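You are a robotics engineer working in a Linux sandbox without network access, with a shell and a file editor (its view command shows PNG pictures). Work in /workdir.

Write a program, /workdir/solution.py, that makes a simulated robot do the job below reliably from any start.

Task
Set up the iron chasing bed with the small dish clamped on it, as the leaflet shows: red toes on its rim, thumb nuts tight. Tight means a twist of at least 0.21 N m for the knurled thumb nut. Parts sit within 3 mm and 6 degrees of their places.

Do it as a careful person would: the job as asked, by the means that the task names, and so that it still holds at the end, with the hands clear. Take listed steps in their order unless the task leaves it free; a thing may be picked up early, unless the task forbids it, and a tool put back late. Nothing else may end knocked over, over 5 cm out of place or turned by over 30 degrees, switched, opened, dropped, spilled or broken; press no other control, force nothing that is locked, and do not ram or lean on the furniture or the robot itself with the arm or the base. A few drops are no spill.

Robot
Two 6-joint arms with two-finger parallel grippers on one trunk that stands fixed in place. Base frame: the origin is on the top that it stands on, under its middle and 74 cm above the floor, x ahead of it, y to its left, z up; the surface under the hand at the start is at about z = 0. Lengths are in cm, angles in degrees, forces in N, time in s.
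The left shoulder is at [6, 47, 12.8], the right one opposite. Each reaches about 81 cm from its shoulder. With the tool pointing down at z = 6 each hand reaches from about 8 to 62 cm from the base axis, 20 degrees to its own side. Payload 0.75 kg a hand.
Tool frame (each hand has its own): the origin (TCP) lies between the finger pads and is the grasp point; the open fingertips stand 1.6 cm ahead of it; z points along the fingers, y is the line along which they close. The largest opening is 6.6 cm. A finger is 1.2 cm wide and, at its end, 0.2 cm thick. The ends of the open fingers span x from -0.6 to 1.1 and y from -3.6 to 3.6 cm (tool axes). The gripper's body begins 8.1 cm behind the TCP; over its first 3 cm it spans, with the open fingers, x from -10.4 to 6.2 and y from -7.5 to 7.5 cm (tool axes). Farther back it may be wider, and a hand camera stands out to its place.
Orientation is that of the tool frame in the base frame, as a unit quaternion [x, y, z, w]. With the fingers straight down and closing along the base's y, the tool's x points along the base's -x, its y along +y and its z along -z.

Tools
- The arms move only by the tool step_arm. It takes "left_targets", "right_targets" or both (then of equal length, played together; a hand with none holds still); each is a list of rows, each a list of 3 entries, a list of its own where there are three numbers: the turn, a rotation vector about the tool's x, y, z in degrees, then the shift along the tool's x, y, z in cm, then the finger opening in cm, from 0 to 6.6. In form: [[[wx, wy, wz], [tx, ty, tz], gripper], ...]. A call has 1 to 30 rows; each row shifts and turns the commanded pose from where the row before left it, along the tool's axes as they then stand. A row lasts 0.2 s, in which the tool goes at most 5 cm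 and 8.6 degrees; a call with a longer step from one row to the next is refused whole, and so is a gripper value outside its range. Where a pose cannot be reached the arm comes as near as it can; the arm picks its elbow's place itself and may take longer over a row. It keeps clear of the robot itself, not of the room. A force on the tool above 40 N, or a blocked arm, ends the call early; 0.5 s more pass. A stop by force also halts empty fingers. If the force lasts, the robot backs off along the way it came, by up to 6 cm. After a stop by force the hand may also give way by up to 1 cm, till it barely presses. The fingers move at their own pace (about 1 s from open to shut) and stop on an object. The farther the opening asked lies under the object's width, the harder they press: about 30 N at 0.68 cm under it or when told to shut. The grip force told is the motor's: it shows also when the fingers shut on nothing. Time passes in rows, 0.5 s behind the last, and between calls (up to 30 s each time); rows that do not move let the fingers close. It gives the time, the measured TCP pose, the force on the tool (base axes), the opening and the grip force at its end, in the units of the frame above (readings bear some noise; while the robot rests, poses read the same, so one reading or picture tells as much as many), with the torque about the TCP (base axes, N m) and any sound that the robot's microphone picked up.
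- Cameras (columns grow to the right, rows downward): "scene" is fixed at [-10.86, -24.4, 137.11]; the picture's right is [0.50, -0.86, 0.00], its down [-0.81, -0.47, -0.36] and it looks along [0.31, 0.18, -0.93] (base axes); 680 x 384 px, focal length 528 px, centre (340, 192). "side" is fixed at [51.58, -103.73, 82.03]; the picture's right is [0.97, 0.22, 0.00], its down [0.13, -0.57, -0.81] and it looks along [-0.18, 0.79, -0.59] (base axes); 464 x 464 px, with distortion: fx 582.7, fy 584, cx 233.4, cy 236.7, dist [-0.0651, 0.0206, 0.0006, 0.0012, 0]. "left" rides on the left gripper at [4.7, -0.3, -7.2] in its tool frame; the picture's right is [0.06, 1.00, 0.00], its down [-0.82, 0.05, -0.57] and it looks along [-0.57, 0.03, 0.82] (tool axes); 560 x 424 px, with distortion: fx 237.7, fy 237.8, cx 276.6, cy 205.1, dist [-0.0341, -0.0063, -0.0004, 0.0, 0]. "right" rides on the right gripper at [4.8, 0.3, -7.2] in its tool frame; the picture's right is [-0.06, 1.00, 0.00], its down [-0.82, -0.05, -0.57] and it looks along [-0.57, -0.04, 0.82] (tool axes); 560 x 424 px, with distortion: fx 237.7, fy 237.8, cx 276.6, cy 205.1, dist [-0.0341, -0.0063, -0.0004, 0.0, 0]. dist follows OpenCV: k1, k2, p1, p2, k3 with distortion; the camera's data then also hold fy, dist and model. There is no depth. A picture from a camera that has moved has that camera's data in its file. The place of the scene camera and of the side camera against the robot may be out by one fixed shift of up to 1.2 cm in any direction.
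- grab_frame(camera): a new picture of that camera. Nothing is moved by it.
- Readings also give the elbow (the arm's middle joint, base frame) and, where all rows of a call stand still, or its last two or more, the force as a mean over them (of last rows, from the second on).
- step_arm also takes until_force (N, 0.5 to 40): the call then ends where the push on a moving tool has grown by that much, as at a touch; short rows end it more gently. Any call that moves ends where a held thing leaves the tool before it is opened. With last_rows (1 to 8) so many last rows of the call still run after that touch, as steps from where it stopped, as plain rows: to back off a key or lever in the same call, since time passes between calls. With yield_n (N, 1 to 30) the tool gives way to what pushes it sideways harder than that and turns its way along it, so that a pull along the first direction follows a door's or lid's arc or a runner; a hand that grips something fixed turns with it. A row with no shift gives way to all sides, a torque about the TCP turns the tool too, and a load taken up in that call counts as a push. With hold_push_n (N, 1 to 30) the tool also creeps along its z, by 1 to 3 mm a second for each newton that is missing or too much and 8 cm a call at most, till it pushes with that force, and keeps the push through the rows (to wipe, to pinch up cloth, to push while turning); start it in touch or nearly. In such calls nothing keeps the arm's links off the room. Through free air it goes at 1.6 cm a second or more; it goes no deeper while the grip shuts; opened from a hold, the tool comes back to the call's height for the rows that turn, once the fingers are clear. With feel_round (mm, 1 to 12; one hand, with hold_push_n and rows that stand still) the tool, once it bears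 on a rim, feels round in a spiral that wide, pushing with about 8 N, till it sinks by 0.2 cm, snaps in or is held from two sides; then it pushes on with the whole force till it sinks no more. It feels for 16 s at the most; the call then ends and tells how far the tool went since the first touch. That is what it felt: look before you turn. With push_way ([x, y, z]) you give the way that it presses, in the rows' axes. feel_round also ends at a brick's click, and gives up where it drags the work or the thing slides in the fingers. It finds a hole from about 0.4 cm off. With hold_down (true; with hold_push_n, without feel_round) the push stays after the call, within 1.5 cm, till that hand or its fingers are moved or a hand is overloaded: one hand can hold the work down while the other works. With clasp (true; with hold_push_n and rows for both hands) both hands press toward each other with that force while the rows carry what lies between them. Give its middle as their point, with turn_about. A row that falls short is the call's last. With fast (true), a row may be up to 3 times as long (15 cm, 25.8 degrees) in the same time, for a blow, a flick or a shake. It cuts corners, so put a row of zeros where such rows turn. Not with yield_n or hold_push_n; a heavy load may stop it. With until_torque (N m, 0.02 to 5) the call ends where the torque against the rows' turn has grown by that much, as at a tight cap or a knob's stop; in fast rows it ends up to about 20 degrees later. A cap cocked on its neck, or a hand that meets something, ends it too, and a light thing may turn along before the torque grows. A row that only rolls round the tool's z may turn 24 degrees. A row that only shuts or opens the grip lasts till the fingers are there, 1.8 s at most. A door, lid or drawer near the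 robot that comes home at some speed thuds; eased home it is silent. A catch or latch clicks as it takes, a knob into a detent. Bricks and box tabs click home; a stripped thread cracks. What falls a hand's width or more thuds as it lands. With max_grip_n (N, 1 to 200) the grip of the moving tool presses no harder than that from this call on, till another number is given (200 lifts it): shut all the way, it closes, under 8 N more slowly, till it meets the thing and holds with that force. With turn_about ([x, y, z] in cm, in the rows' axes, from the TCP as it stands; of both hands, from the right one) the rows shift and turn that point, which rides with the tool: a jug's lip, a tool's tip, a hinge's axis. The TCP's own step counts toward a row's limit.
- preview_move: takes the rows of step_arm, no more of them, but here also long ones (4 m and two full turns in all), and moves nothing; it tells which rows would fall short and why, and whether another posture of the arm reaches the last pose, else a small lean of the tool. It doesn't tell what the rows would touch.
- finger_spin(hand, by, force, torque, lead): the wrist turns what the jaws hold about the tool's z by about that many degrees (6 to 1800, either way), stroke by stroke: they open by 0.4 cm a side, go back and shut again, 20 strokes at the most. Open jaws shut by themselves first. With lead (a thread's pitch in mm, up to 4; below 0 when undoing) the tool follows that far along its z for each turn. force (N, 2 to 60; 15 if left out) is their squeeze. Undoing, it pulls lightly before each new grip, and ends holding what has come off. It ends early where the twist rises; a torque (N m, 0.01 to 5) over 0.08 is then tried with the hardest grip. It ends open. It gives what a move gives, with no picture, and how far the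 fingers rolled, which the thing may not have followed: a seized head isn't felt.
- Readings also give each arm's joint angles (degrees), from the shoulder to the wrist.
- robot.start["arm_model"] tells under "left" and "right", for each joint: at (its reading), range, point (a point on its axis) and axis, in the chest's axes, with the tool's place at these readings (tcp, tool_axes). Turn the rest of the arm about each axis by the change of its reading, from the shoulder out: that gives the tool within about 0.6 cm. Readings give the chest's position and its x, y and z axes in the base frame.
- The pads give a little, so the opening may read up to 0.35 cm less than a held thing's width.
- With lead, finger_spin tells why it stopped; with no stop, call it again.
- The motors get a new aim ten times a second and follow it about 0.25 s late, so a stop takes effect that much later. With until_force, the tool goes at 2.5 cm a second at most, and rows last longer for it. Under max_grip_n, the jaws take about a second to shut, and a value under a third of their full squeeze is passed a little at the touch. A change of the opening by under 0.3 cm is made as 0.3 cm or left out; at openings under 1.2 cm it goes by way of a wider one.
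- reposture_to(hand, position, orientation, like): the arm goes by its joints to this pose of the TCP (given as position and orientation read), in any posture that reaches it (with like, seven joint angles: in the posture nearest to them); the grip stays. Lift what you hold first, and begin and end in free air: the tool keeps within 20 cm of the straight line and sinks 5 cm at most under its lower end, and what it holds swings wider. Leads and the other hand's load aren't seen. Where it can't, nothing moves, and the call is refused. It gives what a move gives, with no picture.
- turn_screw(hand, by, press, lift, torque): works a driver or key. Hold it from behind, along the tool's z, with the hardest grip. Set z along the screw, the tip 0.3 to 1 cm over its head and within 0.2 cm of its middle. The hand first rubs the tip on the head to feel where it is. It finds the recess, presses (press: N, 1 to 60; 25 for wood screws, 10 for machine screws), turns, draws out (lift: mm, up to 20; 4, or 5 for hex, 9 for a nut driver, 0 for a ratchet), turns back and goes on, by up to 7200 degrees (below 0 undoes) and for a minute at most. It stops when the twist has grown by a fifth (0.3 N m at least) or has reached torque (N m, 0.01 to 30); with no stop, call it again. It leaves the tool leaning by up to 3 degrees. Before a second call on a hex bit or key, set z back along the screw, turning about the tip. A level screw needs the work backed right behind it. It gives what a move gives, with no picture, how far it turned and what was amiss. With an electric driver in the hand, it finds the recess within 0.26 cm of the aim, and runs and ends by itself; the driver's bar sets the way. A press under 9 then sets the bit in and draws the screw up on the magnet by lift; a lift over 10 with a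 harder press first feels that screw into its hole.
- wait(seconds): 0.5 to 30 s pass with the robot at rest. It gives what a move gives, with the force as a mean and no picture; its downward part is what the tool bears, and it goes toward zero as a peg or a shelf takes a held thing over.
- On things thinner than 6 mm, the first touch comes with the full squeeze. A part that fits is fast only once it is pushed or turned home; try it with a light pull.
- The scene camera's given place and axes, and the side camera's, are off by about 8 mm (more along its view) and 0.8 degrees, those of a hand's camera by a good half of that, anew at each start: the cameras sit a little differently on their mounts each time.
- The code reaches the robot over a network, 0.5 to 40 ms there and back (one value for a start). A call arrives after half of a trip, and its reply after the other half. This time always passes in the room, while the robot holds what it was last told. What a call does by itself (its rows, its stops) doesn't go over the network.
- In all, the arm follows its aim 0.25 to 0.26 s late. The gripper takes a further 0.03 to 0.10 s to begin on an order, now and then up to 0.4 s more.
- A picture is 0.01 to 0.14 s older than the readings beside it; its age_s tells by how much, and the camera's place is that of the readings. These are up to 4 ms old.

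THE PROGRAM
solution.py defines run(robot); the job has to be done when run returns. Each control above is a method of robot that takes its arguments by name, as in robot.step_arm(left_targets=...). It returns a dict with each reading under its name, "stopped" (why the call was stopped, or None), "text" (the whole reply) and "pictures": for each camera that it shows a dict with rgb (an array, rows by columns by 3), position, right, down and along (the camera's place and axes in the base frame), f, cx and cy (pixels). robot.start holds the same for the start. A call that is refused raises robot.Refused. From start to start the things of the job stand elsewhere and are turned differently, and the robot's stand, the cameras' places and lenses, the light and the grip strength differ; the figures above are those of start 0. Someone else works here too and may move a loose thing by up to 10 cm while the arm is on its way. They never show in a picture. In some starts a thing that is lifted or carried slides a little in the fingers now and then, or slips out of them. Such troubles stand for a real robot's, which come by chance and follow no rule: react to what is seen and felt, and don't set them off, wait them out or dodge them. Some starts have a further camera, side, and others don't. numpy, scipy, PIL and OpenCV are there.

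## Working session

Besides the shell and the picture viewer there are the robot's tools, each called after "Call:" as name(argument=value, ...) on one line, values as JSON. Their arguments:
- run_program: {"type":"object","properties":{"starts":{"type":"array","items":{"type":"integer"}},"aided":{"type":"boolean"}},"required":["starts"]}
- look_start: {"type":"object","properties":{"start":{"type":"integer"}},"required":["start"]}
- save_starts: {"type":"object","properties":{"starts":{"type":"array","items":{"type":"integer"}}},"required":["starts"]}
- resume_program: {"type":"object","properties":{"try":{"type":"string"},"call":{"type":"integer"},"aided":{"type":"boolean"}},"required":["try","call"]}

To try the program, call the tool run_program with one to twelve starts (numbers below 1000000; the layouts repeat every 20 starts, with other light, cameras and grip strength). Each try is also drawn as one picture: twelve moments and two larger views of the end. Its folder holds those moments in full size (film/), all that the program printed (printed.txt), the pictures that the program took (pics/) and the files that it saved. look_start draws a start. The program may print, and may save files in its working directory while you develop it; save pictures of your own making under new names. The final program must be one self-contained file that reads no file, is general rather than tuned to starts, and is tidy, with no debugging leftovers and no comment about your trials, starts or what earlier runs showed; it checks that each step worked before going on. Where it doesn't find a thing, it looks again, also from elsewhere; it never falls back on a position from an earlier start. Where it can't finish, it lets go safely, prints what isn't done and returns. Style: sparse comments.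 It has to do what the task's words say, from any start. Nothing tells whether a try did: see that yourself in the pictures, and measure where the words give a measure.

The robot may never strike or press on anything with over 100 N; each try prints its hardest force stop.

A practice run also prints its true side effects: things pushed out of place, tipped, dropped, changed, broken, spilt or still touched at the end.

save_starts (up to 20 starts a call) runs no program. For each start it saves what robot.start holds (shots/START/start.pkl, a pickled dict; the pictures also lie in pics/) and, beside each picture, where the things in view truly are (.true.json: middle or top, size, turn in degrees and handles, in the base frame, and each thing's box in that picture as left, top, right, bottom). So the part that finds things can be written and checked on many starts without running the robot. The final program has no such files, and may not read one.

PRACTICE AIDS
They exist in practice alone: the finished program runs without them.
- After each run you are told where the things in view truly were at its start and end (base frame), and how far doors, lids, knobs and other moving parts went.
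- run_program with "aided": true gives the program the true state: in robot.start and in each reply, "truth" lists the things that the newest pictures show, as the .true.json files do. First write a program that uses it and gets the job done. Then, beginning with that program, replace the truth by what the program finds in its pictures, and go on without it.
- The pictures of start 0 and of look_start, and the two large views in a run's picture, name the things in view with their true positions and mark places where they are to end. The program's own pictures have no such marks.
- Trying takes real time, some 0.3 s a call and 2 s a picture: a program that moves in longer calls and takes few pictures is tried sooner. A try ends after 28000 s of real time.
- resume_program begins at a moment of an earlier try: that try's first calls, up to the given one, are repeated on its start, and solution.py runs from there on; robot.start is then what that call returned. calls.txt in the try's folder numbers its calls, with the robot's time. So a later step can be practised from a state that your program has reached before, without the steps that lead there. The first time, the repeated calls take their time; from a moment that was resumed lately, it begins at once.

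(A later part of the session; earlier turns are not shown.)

View /tmp/m.png

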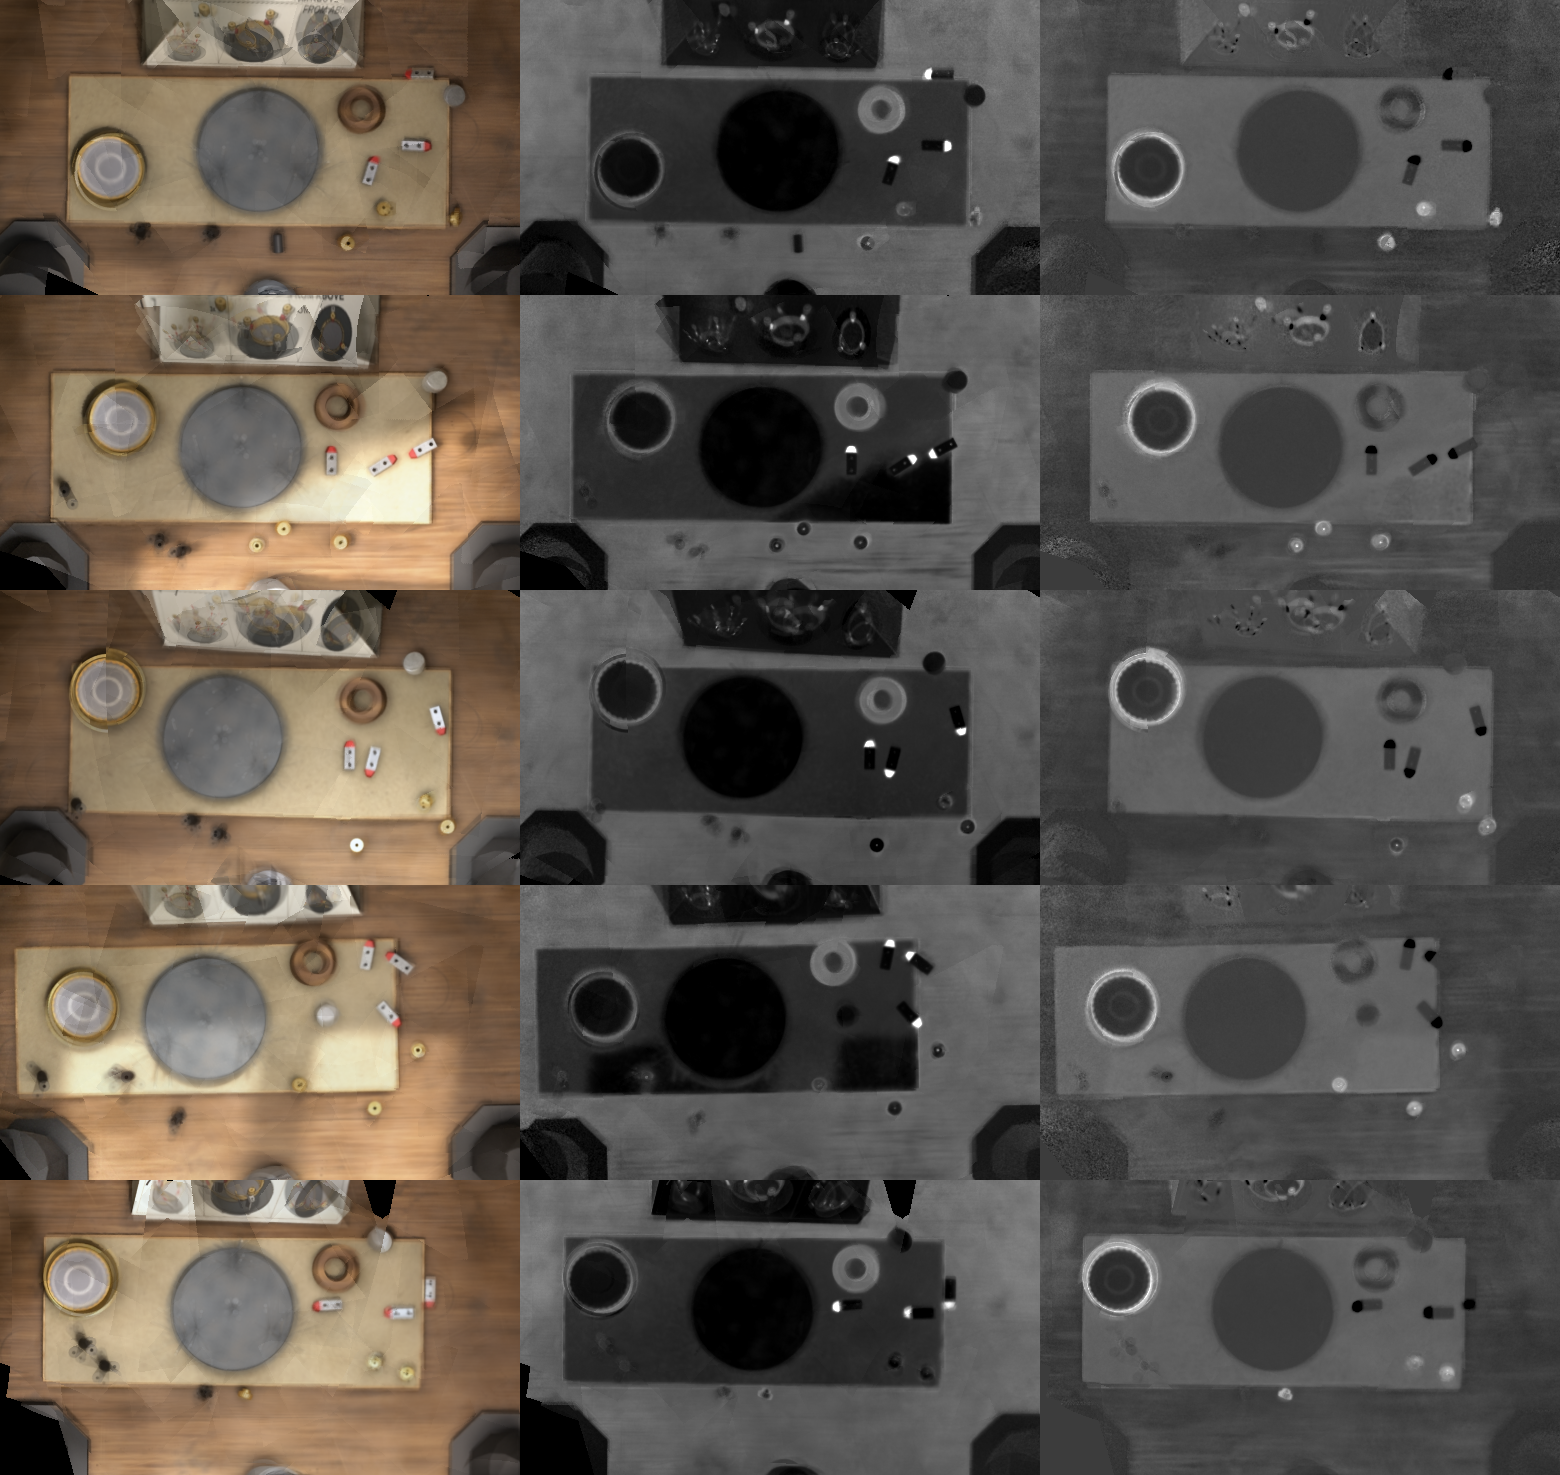

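```bash
cd /workdir; ls dev dev/src runs | head -100; wc -l dev/src/*.py; cat dev/mk.sh; cat dev/src/a_geo.py dev/src/b_shapes.py dev/src/c_view.py
```

```text
dev:
core.py
dbg.py
hook.py
lib0.py
lib1.py
mk.sh
mont.py
old
recal.py
run2.py
run3.py
run4.py
run5.py
showlog.py
simdry.py
src
vis0.py

dev/src:
a_geo.py
b_shapes.py
c_view.py
d_arm.py
e_calib.py
f_parts.py
g_room.py
h_job.py

runs:
002_start0
003_start16
003_start4
004_start0
005_start2
005_start4
006_start0
006_start4
007_start0
007_start4
008_start0
008_start1
009_start1
010_start102
010_start103
010_start105
010_start107
010_start109
010_start110
010_start112
010_start113
010_start116
010_start117
   94 dev/src/a_geo.py
  116 dev/src/b_shapes.py
  135 dev/src/c_view.py
  146 dev/src/d_arm.py
   85 dev/src/e_calib.py
   60 dev/src/f_parts.py
  130 dev/src/g_room.py
  231 dev/src/h_job.py
  997 total
#!/bin/bash
# builds dev/core.py from the pieces
cd /workdir/dev; cat src/[a-y]_*.py > core.py
"""Sets up the chasing bed: stake, ring, pillars, dish, clamp fingers and thumb nuts.

Lengths are in cm, angles in degrees, poses are 4 x 4 matrices. Both arms are first
calibrated on the bed; every part is then found by fitting its edges to hand camera pictures.
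"""
import copy

import cv2
import numpy as np
from scipy.optimize import least_squares
from scipy.spatial.transform import Rotation

X, Y, Z = np.eye(3)
BOARD_TOP, BED_TOP, TALLEST = 1.0, 2.8, 4.7
STUD_RADIUS, GUIDE_RADIUS, STUD_HEIGHT, GUIDE_HEIGHT = 8.4, 10.9, 5.72, 4.85
TIP, WIDE = 1.6, 6.6


class Trouble(Exception):
    """A step did not work out."""


# ---------------------------------------------------------------- poses

def frame(turn=(0, 0, 0), at=(0, 0, 0)):
    turn, at = np.array(turn, float), np.asarray(at, float)
    pose = np.zeros(np.broadcast_shapes(turn.shape, at.shape)[:-1] + (4, 4))
    matrix = Rotation.from_rotvec(turn.reshape(-1, 3), degrees=True).as_matrix()
    pose[..., :3, :3] = matrix.reshape(turn.shape[:-1] + (3, 3))
    pose[..., :3, 3] = at
    pose[..., 3, 3] = 1
    return pose


def about(axis, angle):
    return frame(np.multiply.outer(angle, axis))


def shift(at):
    return frame(at=at)


def nudge(x):
    return frame(x[..., 3:6], x[..., :3])


def inv(pose):
    return np.linalg.inv(pose)


def apply(pose, points):
    return points @ np.swapaxes(pose[..., :3, :3], -1, -2) + pose[..., None, :3, 3]


def turn_of(pose):
    turn = Rotation.from_matrix(pose[..., :3, :3].reshape(-1, 3, 3)).as_rotvec(degrees=True)
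    return turn.reshape(pose.shape[:-2] + (3,))


def spot(pose):
    return pose[..., :3, 3]


def length(v):
    return np.linalg.norm(v, axis=-1)


def unit(v):
    return v / (length(v)[..., None] + 1e-12)


def angle(u, v):
    return np.degrees(np.arccos(np.clip((unit(u) * unit(v)).sum(-1), -1, 1)))


def heading(v):
    return np.degrees(np.arctan2(v[..., 1], v[..., 0]))


def radial(azimuth):
    a = np.radians(azimuth)
    return np.stack([np.cos(a), np.sin(a), 0 * a], -1)


def grid(*axes):
    return np.stack(np.meshgrid(*axes, indexing="ij"), -1).reshape(-1, len(axes))


def pairs(first, second):
    return (np.reshape(first, (-1, 1, 4, 4)) @ np.reshape(second, (1, -1, 4, 4))).reshape(-1, 4, 4)


DOWN = about(Y, 180.0)


# ---------------------------------------------------------------- shapes
# An edge is a row of point, tangent, outward direction, expected colour step and length.

ANY, LIGHTER, WARMER = np.zeros(3), np.ones(3) / 3, np.array([1.0, 0, -1.0])


def edge_rows(points, tangent, outward, step, each):
    rows = np.empty((len(points), 13))
    rows[:, :3], rows[:, 3:6], rows[:, 6:9], rows[:, 9:12], rows[:, 12] = points, tangent, outward, step, each
    return rows


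def circle(radius, centre, step=ANY):
    n = int(np.clip(22 * radius ** 0.7, 12, 120))
    out = radial(np.arange(n) * 360 / n)
    return edge_rows(centre + radius * out, np.cross(Z, out), out, step, 2 * np.pi * radius / n)


def line(start, end, outward, step=ANY, n=None):
    start, span = np.asarray(start, float), np.subtract(end, start)
    n = n or int(np.clip(3.5 * length(span) ** 0.7, 1, 60))
    return edge_rows(start + np.outer((np.arange(n) + 0.5) / n, span), unit(span), outward, step, length(span) / n)


class Lathe:
    """A solid of revolution about z, given by its outline as (radius, height) from the bottom up."""

    def __init__(self, outline, rims, bore=0.0, step=ANY):
        self.r, self.z = np.array(outline, float).T
        self.bore, self.step = bore, step
        self.radius, self.bottom, self.top = self.r.max(), self.z[0], self.z[-1]
        self.rims = np.vstack([circle(r, z * Z, *step) for r, z, *step in rims])
        self.hull = np.vstack([r * radial(np.arange(0, 360, 30 if r < 3 else 15)) + z * Z for r, z in outline])

    def gap(self, p):
        r, z = np.hypot(p[..., 0], p[..., 1]), p[..., 2]
        side = np.maximum(r - np.interp(z, self.z, self.r), self.bore - r if self.bore else -9)
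        return np.maximum(side, np.maximum(self.bottom - z, z - self.top))

    def edges(self, eye):
        rows = [self.rims]
        for r0, z0, r1, z1 in zip(self.r, self.z, self.r[1:], self.z[1:]):
            lean = (r0 + (r1 - r0) / max(z1 - z0, 1e-3) * (eye[2] - z0)) / (np.hypot(*eye[:2]) + 1e-9)
            if abs(lean) < 1 and z1 - z0 > 0.25:
                for out in radial(heading(eye) + np.degrees(np.arccos(lean)) * np.array([1, -1])):
                    rows.append(line(r0 * out + z0 * Z, r1 * out + z1 * Z, out, self.step))
        return np.vstack(rows)


class Slab:
    """A convex polygon, counter-clockwise, between two heights."""

    def __init__(self, corners, bottom, top, marks=(), step=ANY):
        self.corners = np.c_[corners, np.zeros(len(corners))]
        self.bottom, self.top, self.radius = bottom, top, length(self.corners).max()
        ends = np.roll(self.corners, -1, 0)
        self.normals = unit(np.cross(ends - self.corners, Z))
        self.rims = np.vstack([line(a + z * Z, b + z * Z, n, step) for z in (bottom, top)
                               for a, b, n in zip(self.corners, ends, self.normals)] + list(marks))
        self.hull = np.vstack([c + z * Z for z in (bottom, top) for c in (self.corners, (self.corners + ends) / 2)])

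    def gap(self, p):
        side = (p @ self.normals.T - (self.corners * self.normals).sum(1)).max(-1)
        return np.maximum(side, np.maximum(self.bottom - p[..., 2], p[..., 2] - self.top))

    def edges(self, eye):
        return self.rims


class Bed:
    """The disc with its pins; the origin is the middle of its face and x runs through a stud."""
    disc = Lathe([(12.2, -1.8), (12.08, 0)], [(12.08, 0, WARMER)])
    boss = Lathe([(0.5, 0), (0.5, 1.2)], [(0.42, 1.2)])
    stud = Lathe([(0.29, 0), (0.29, STUD_HEIGHT - 0.1)], [(0.22, STUD_HEIGHT)])
    guide = Lathe([(0.28, 0), (0.28, GUIDE_HEIGHT - 0.1)], [(0.2, GUIDE_HEIGHT)])

    def __init__(self, with_pins=True):
        self.pins = [(self.boss, np.zeros(3))] * with_pins
        for out in radial(np.arange(3 * with_pins) * 120):
            self.pins += [(self.stud, STUD_RADIUS * out), (self.guide, GUIDE_RADIUS * out)]

    def gap(self, p):
        return self.disc.gap(p)

    def edges(self, eye):
        rim = self.disc.rims.copy()
        facing = ((eye - rim[:, :3]) * rim[:, 6:9]).sum(1) / eye[2]
        rim[facing > 0, 9:12] = -LIGHTER
        rows = [rim[(facing < 0) | (facing > 0.25)]]
        for pin, foot in self.pins:
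            e = pin.edges(eye - foot)
            e = e[(e[:, 2] > 0.8) & (e[:, 6:9] @ unit((eye - foot) * [1, 1, 0]) < 0.2)]
            e[:, :3] += foot
            rows.append(e)
        return np.vstack(rows)


class Jaws:
    """The fingers' outline in the tool frame: the tip's two corners and a point up each side."""
    corners = np.array([[0.822, 0.032, 1.793], [-0.176, 0.0, 1.712], [1.788, 2.333, -3.199], [-2.537, 0.669, -4.73]])

    def __init__(self, opening):
        self.sides = [(self.corners + Y * opening / 2) * [1, s, 1] for s in (1, -1)]

    def gap(self, p):
        return np.ones(p.shape[:-1])

    def edges(self, eye):
        rows = []
        for (a, b, c, d), s in zip(self.sides, (1, -1)):
            rows += [line(a + 0.03 * (c - a), a + 0.9 * (c - a), Z, LIGHTER, 22),
                     line(b + 0.03 * (d - b), b + 0.9 * (d - b), -s * Y, LIGHTER, 22),
                     line(a + 0.2 * (b - a), a + 0.8 * (b - a), Z - s * Y, LIGHTER, 8)]
        return np.vstack(rows)


# ---------------------------------------------------------------- pictures

MARCH = np.r_[0.06, 0.15, 0.3, np.arange(0.5, 14, 0.4)]


def sample(image, uv):
    uv = uv.astype(np.float32)
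    return cv2.remap(image, uv[..., 0], uv[..., 1], cv2.INTER_LINEAR, borderMode=cv2.BORDER_REPLICATE)


def camera_of(picture):
    pose = shift(picture["position"])
    axes = np.array([picture["right"], picture["down"], picture["along"]]).T
    pose[:3, :3] = Rotation.from_matrix(axes).as_matrix()
    return pose


class View:
    """A hand camera picture together with the arm's joint readings."""

    def __init__(self, arm, picture, opening):
        self.arm, self.opening = arm, opening
        self.q = arm.joints(camera_of(picture) @ inv(arm.told_mount))[0]
        self.f = np.array([picture["f"], picture.get("fy", picture["f"])])
        self.c = np.array([picture["cx"], picture["cy"]])
        self.dist = np.array(picture.get("dist", np.zeros(5)), float)
        self.image = cv2.GaussianBlur(np.float32(picture["rgb"]), (0, 0), 0.6)
        self.size = np.array(self.image.shape[1::-1])
        self.update()

    def update(self):
        self.pose = self.arm.tool(self.q) @ self.arm.mount
        self.free = np.zeros(self.size[::-1], np.uint8)
        self.free[4:-4, 4:-4] = 1
        w, h = self.size
        for side, rim in zip(Jaws(self.opening).sides, (2 * w, -w)):
            a, b, c, d = self.project(apply(inv(self.arm.mount), side))
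            outline = np.int32([a, b, d, (d[0], h), (rim, h), (rim, c[1] - 12), c - (0, 2)])
            cv2.fillPoly(self.free, [outline], 0)
            cv2.polylines(self.free, [outline], True, 0, 5)

    def project(self, p):
        a = p[..., :2] / np.maximum(p[..., 2:], 0.05)
        k1, k2, p1, p2, k3 = self.dist
        r2 = np.minimum((a * a).sum(-1, keepdims=True), 3)
        scale = 1 + r2 * (k1 + r2 * (k2 + r2 * k3)) + 2 * (a @ [p2, p1])[..., None]
        return (a * scale + r2 * [p2, p1]) * self.f + self.c

    def pixel(self, points):
        return self.project(apply(inv(self.pose), points))

    def rays(self, uv):
        k = np.array([[self.f[0], 0, self.c[0]], [0, self.f[1], self.c[1]], [0, 0, 1]])
        a = cv2.undistortPoints(np.reshape(uv, (-1, 1, 2)).astype(float), k, self.dist).reshape(-1, 2)
        return unit(np.c_[a, np.ones(len(a))] @ self.pose[:3, :3].T)

    def shows(self, uv):
        at = np.clip(np.round(uv), 0, self.size - 1).astype(int)
        return self.free[at[..., 1], at[..., 0]] > 0

    def cover(self, points, cameras=None):
        """How well the points are seen, from 0 to 1, by this camera or by one like it at other poses."""
        cameras = self.pose if cameras is None else cameras
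        local, rays = apply(inv(cameras), points), spot(cameras)[..., None, :] - points
        seen = self.shows(self.project(local)) & (local[..., 2] > 4) & (angle(rays, Z) < 55)
        return seen * np.minimum(27 / length(rays), 1) ** 2

    def outline(self, shape, pose, others=()):
        """The shape's edges that nothing hides, with their pixels, normals and lengths in the picture."""
        eye = spot(inv(pose))
        e = shape.edges(eye)
        way = unit(eye - e[:, :3])[:, None]
        seen = shape.gap(e[:, None, :3] + way * MARCH[:12, None]).min(1) > -0.015
        for other, place in others:
            ray = apply(inv(place) @ pose, e[:, None, :3] + way * MARCH[:, None])
            seen &= other.gap(ray).min(1) > 0.05
        e = e[seen]
        uv, ahead, beside = self.project(apply(pose, e[:, :3] + 0.01 * np.stack([0 * e[:, :3], e[:, 3:6], e[:, 6:9]])))
        normal = unit(ahead - uv)[:, ::-1] * [-1, 1]
        normal *= np.where((normal * (beside - uv)).sum(1) < 0, -1, 1)[:, None]
        return e, uv, normal, length(ahead - uv) * 100 * e[:, 12]

    def scan(self, uv, normal, step, reach):
        """The offset along each normal of the clearest edge within reach, and how clear it is."""
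        k = np.arange(-reach - 1, reach + 1.01, 0.5)
        lanes = uv[:, None] + normal[:, None] * k[:, None]
        profile = sum(sample(self.image, lanes + j * normal[:, None, ::-1] * [-1, 1]) for j in (-1, 0, 1)) / 3
        slope, level = profile[:, 2:] - profile[:, :-2], profile[:, 1:-1] + 25
        signed = step.any(1)[:, None]
        contrast = np.where(signed, (slope / level * step[:, None]).sum(2), length(slope / level) / 1.6)
        rise = np.where(signed & (abs(step.sum(1, keepdims=True)) < 0.1), contrast, length(slope))
        low, mid, high = rise[:, :-2], rise[:, 1:-1], rise[:, 2:]
        offset = k[2:-2] + 0.25 * (low - high) / np.minimum(low - 2 * mid + high, -1e-6)
        contrast = np.maximum(contrast[:, 1:-1], 0) * (mid >= low) * (mid >= high)
        best = np.argmax(np.sqrt(contrast) * np.exp(-0.5 * (k[2:-2] / (reach * 0.7 + 0.4)) ** 2), 1)
        offset, contrast = (a[np.arange(len(uv)), best] for a in (offset, contrast))
        return np.where(contrast > 0, offset, 0), contrast ** 2 / (contrast ** 2 + 0.05 ** 2)

    def match(self, shape, pose, reach, others=()):
        e, uv, normal, span = self.outline(shape, pose, others)
        keep = self.shows(uv) | isinstance(shape, Jaws)
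        e, uv, normal, span = e[keep], uv[keep], normal[keep], span[keep]
        offset, clear = self.scan(uv, normal, e[:, 9:12], reach) if len(e) else (span, span)
        return e[:, :3], uv + normal * offset[:, None], normal, clear, np.minimum(span, 4) / 4


def fit(shape, views, poses_of, x, sigma, reaches, others=None, mean=None):
    """Adjusts x until the shape's edges, at poses_of(x) in the views' camera frames, meet the pictures'.

    Gives x, the share of the edges that were found, their amount, and the covariance of x.
    """
    x = np.array(x, float)
    mean = x.copy() if mean is None else mean
    prior = np.diag(1 / np.square(sigma))
    for reach in reaches:
        poses = poses_of(x + 1e-3 * np.eye(len(x) + 1, len(x), -1))
        errors, clear, weight = [], [], []
        for i, view in enumerate(views):
            near = [(s, inv(view.pose) @ place) for s, place in others or ()]
            points, uv, normal, c, w = view.match(shape, poses[0, i], reach, near)
            errors.append(((view.project(apply(poses[:, i], points)) - uv) * normal).sum(-1))
            clear.append(c)
            weight.append(w)
        errors, clear, weight = np.hstack(errors), np.hstack(clear), np.hstack(weight)
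        slope, change = (errors[1:] - errors[0]).T / 1e-3, np.zeros(len(x))
        for _ in range(5):
            miss = errors[0] + slope @ change
            w = clear * weight / (1 + (miss / (0.25 * reach + 0.1)) ** 2)
            information = slope.T @ (slope * w[:, None]) + prior
            change = -np.linalg.solve(information, slope.T @ (w * errors[0]) + prior @ (x - mean))
        x += change
    found = (weight * clear * np.exp(-(miss / 0.9) ** 2)).sum()
    return x, found / (weight.sum() + 3), weight.sum(), inv(information)
```

```bash
cd /workdir; cat dev/src/d_arm.py dev/src/e_calib.py
```

```text
# ---------------------------------------------------------------- arms

class Arm:
    """One arm. Joints: azimuth, upper arm from the vertical, elbow, forearm roll, wrist pitch, tool roll."""
    LIMITS = np.array([[-120, -60, 12, -130, 14, -168], [120, 78, 155, 130, 122, 168]])
    # Spread of the joint offsets, the base's shift and tilt, and the tool's shift and tilt.
    SPREAD = np.array([2.5] * 6 + [1.0] * 3 + [0.7] * 2 + [0.12] * 3 + [0.4] * 2)

    def __init__(self, robot, side):
        self.robot, self.side = robot, side
        model = robot.start["arm_model"][side]
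        points = np.array(model["point"] + [model["tcp"]]) + robot.start["chest position"]
        self.shoulder = points[1]
        self.upper, self.fore, self.hand = length(np.diff(points[[1, 3, 5, 7]], axis=0))
        self.errors = np.zeros(len(self.SPREAD))
        self.read(robot.start)
        self.told_mount = self.mount = inv(self.reading) @ camera_of(robot.start["pictures"][side])
        self.aim, self.grip, self.load = self.reading, WIDE, None
        # Per joint, the middle and half width of the band of aims in which friction holds it still.
        self.band = np.array([[0, -0.3, 0.2, 0, -0.1, 0], [0.22, 0.8, 0.55, 0.25, 0.22, 0.22]]).T
        self.doubt = np.tile(np.diag([0.1, 0.03]), (6, 1, 1))

    def read(self, reply):
        self.reply = reply
        self.reading = shift(reply[self.side + "_position"])
        self.reading[:3, :3] = Rotation.from_quat(reply[self.side + "_orientation"]).as_matrix()
        self.q = self.joints(self.reading)[0]
        self.opening = reply[self.side + "_opening"]

    def forward(self, q):
        q = np.moveaxis(q, -1, 0)
        elbow = shift(self.shoulder) @ about(Z, q[0]) @ about(Y, q[1]) @ shift(Z * self.upper)
        wrist = elbow @ about(Y, q[2]) @ shift(Z * self.fore)
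        return wrist @ about(Z, q[3]) @ about(Y, q[4]) @ about(Z, q[5]) @ shift(Z * self.hand)

    def joints(self, pose):
        w = spot(pose) - self.hand * pose[..., :3, 2] - self.shoulder
        cosine = ((w * w).sum(-1) - self.upper ** 2 - self.fore ** 2) / (2 * self.upper * self.fore)
        elbow = np.arccos(np.clip(cosine, -1, 1))
        upper = angle(w, Z) - np.degrees(np.arctan2(self.fore * np.sin(elbow), self.upper + self.fore * np.cos(elbow)))
        m = about(Y, -upper - np.degrees(elbow)) @ about(Z, -heading(w)) @ pose
        q = np.stack([heading(w), upper, np.degrees(elbow), heading(m[..., :3, 2]), angle(m[..., :3, 2], Z),
                      heading(m[..., 2, :3] * [-1, 1, 1])], -1)
        return q, cosine < 1

    def ends(self, errors):
        level = np.zeros_like(errors[..., :1])
        base = frame(np.concatenate([errors[..., 9:11], level], -1), errors[..., 6:9])
        tip = frame(np.concatenate([errors[..., 14:16], level], -1), errors[..., 11:14])
        return shift(self.shoulder) @ base @ shift(-self.shoulder), tip

    def tool(self, q=None, errors=None):
        """Where the tool truly is at these joint readings."""
        errors = self.errors if errors is None else errors
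        base, tip = self.ends(errors)
        return base @ self.forward((self.q if q is None else q) + errors[..., :6]) @ tip

    def solve(self, pose):
        """The joint readings that truly bring the tool to this pose, and whether the arm can take them."""
        base, tip = self.ends(self.errors)
        q, ok = self.joints(inv(base) @ pose @ inv(tip))
        q = q - self.errors[:6]
        return q, ok & ((q > self.LIMITS[0]) & (q < self.LIMITS[1])).all(-1)

    def look(self):
        picture = self.robot.grab_frame(camera=self.side)["pictures"][self.side]
        self.view = View(self, picture, self.opening)
        return self.view

    def send(self, aims, **options):
        rows = []
        for aim in aims:
            step = inv(self.aim) @ aim
            n = int(max(length(spot(step)) / 4.8, length(turn_of(step)) / 8.3)) + 1
            part = frame(turn_of(step) / n)
            rows += [[turn_of(part).tolist(), (spot(step) / n @ np.linalg.matrix_power(part, i)[:3, :3]).tolist(), self.grip]
                     for i in range(n)]
            self.aim = aim
        for i in range(0, len(rows), 30):
            self.read(self.robot.step_arm(**{self.side + "_targets": rows[i:i + 30]}, **options))
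            if self.reply["stopped"] or "out of reach" in self.reply["text"]:
                self.forget_aim()
                raise Trouble(f"the {self.side} arm was stopped: {self.reply['stopped'] or 'out of reach'}")

    def forget_aim(self):
        self.aim = self.reading
        self.doubt[:, 0, 0] += self.band[:, 1] ** 2

    def follow(self, path, speed=3.5, free=True):
        """Runs through joint readings, leading each joint by its friction, and then eases off."""
        path = np.vstack([self.q, path])
        poses = self.forward(path)
        steps = inv(poses[:-1]) @ poses[1:]
        clock = np.r_[0, np.cumsum(np.maximum(length(spot(steps)) / speed, length(turn_of(steps)) / 6.5) + 1e-6)]
        n = int(clock[-1] + (2.6 if clock[-1] > 0.5 else 1))
        pace = np.minimum(np.minimum(np.arange(n), np.arange(n)[::-1]) + 1, 2.5)
        start, at, way, aims = self.q, self.q, np.zeros(6), []
        for tick in np.cumsum(pace) / pace.sum() * clock[-1]:
            q = np.array([np.interp(tick, clock, joint) for joint in path.T])
            moves = abs(q - at) > [0.02, 0.02, 0.03, 0.05, 0.05, 0.12]
            at, way = np.where(moves, q, at), np.where(moves, np.sign(q - at), way)
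            aims.append(at + self.band[:, 0] + way * self.band[:, 1])
        self.send(self.forward(np.array(aims + aims[-1:] * 2 + [at + self.band[:, 0]])))
        self.doubt += np.diag([4e-4, 1e-4]) + np.diag([2e-5, 4e-6]) * min(abs(at - start)[:3].sum(), 60) ** 2
        for j in np.flatnonzero(way * free):
            stuck = (self.q[j] - start[j]) / (at[j] - start[j] + 1e-9) < 0.3 and abs(at[j] - start[j]) < 0.5
            surprise = np.clip(at[j] - self.q[j] + 0.15 * stuck * way[j] * self.band[j, 1], -1.2, 1.2)
            h = np.array([1, way[j]])
            gain = self.doubt[j] @ h / (h @ self.doubt[j] @ h + 0.04 ** 2)
            self.band[j] += gain * surprise
            self.band[j, 1] = np.clip(self.band[j, 1], 0.05, 2.5)
            self.doubt[j] -= np.outer(gain, h @ self.doubt[j])

    def line(self, start, end):
        """Joint readings along a straight way of the tool."""
        step = inv(start) @ end
        n = int(max(length(spot(step)) / 0.8, length(turn_of(step)) / 3)) + 1
        share = np.linspace(0, 1, n + 1)[1:, None]
        return self.solve(start @ frame(share * turn_of(step), share * spot(step)))

    def slide(self, pose, speed=1.0, free=True):
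        path, ok = self.line(self.tool(), pose)
        if not ok[-1]:
            raise Trouble(f"the {self.side} arm cannot reach that far")
        self.follow(path, speed, free)

    def settle(self, pose, within=0.1, height=0.15, tries=8):
        """Corrects the tool's place; small sideways errors are left to the wrist, which moves finest."""
        for _ in range(tries):
            now = self.tool()
            error = spot(pose) - spot(now)
            if abs(error[2]) > height or length(error) > 0.35 or length(turn_of(inv(now) @ pose)) > 1.2:
                self.slide(pose)
            elif length(error[:2]) > within:
                slope = (spot(self.tool(self.q + np.eye(6)[3:5] * 0.01)) - spot(now)).T[:2] / 0.01
                change = np.linalg.solve(slope.T @ slope + 1e-3 * np.eye(2), slope.T @ error[:2])
                self.follow([self.q + np.r_[0, 0, 0, change, 0]])
            else:
                break

    def set_grip(self, opening, **options):
        rows = 2 + int(abs(opening - self.opening) / 1.5)
        self.grip = float(np.clip(opening, 0, WIDE))
        self.send([self.aim] * rows, **options)



# ---------------------------------------------------------------- calibration

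def find_bed(view, near, within):
    """The middle of the large dark grey disc as it appears from this view, and its contrast."""
    steps = np.arange(-within - 15, within + 15.1, 0.5)
    points = (near * [1, 1, 0] + grid(steps, steps, [BED_TOP])).reshape(len(steps), len(steps), 3)
    uv = view.pixel(points)
    seen, colour = np.float32(view.shows(uv)), np.log(sample(view.image, uv) + 10)
    tone = np.float32(np.clip(colour @ WARMER, -0.2, 0.6) + 0.3 * colour @ LIGHTER)
    r = length(grid(*[np.arange(-15, 15.1, 0.5)] * 2)).reshape(61, 61)
    means, shares = [], []
    for band in ((r > 8) & (r < 11.7), (r > 12.7) & (r < 14.7)):
        kernel = np.float32(band / band.sum())
        shares.append(cv2.filter2D(seen, -1, kernel))
        means.append(cv2.filter2D(seen * tone, -1, kernel) / (shares[-1] + 1e-3))
    score = ((means[1] - means[0]) * np.minimum(np.minimum(*shares) / 0.5, 1) ** 2)[30:-30, 30:-30]
    return points[30:-30, 30:-30].reshape(-1, 3)[score.argmax()], score.max()


def fit_mount(arm, views):
    """Finds how the camera sits on the hand from the fingers' outline, with the background averaged away."""
    def poses_of(x):
        return inv(arm.told_mount @ nudge(x))[:, None]

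    blend = copy.copy(views[0])
    blend.image = np.exp(np.mean([np.log(view.image + 10) for view in views], 0)) - 10
    steps = np.linspace(-0.8, 0.8, 5)
    tries = [fit(Jaws(WIDE), [blend], poses_of, [*start, 0, 0, 0], [0.6] * 3 + [0.4] * 3, (12, 8, 5, 3, 2, 2), mean=np.zeros(6))
             for start in grid(steps, steps, 2 * steps)]
    x, share = max(tries, key=lambda t: t[1])[:2]
    arm.mount = arm.told_mount @ nudge(x)
    return share


def calibrate(arm, views, bed, bed_known):
    """Fits the arm's errors, and the bed's pose unless it is known, to pictures of the bed."""
    q, n = np.array([v.q for v in views]), len(arm.SPREAD)
    sigma = np.r_[arm.SPREAD, [1e-4] * 3 if bed_known else [5, 5, 20]]

    def bed_at(x):
        return shift(x[..., n:] * [1, 1, 0]) @ bed @ about(Z, x[..., -1])

    def poses_of(x):
        return inv(arm.tool(q, x[:, None, :n]) @ arm.mount) @ bed_at(x)[:, None]

    def miss(x):
        error = views[0].project(spot(poses_of(x[None])[0])) - middles
        return np.r_[error.ravel() / 5, x / sigma]

    def evidence(turn):
        matches = [v.match(Bed(), pose @ about(Z, turn), 2) for v, pose in zip(views, poses_of(x[None])[0])]
        return sum((clear * weight).sum() for *_, clear, weight in matches)

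    middles = np.array([v.pixel(find_bed(v, spot(bed), 11)[0][None])[0] for v in views])
    x, zero = least_squares(miss, np.zeros(n + 3), loss="soft_l1", x_scale=sigma).x, np.zeros(n + 3)
    x = fit(Bed(False), views, poses_of, x, sigma, (16, 12, 8, 5, 3, 2), mean=zero)[0]
    if not bed_known:
        x[-1] = zero[-1] = x[-1] + max(range(-60, 60), key=evidence)
    tries = []
    for t in (0, -1.2, 1.2, -2.4, 2.4, -4, 4) if bed_known else (0,):
        turned = x.copy()
        turned[0] += t
        turned[6:8] += (spot(bed) - arm.shoulder - about(Z, t)[:3, :3] @ (spot(bed) - arm.shoulder))[:2]
        tries.append(fit(Bed(), views, poses_of, turned, sigma, (4, 3, 2, 2), mean=zero))
    x, share = max(tries, key=lambda t: t[1])[:2]
    arm.errors = x[:n]
    for view in views:
        view.update()
    face = apply(bed_at(x), 6 * radial(np.arange(0, 360, 10)))
    arm.grey = np.median([np.log(sample(v.image, v.pixel(face)[None])[0] + 10) for v in views], (0, 1))
    return bed_at(x), share


def square_up(left, right, bed):
    """Turns the calibrated world about the left shoulder, so that the right one lies where it was told."""
    span = right.shoulder - left.shoulder
    turn = heading(span) - heading(span + right.errors[6:9])
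    right.errors[6:9] = about(Z, turn)[:3, :3] @ (span + right.errors[6:9]) - span
    for arm in (left, right):
        arm.errors[0] += turn
        arm.errors[9:11] = about(Z, turn)[:2, :2] @ arm.errors[9:11]
    pivot = shift(left.shoulder + left.errors[6:9])
    return pivot @ about(Z, turn) @ inv(pivot) @ bed
```

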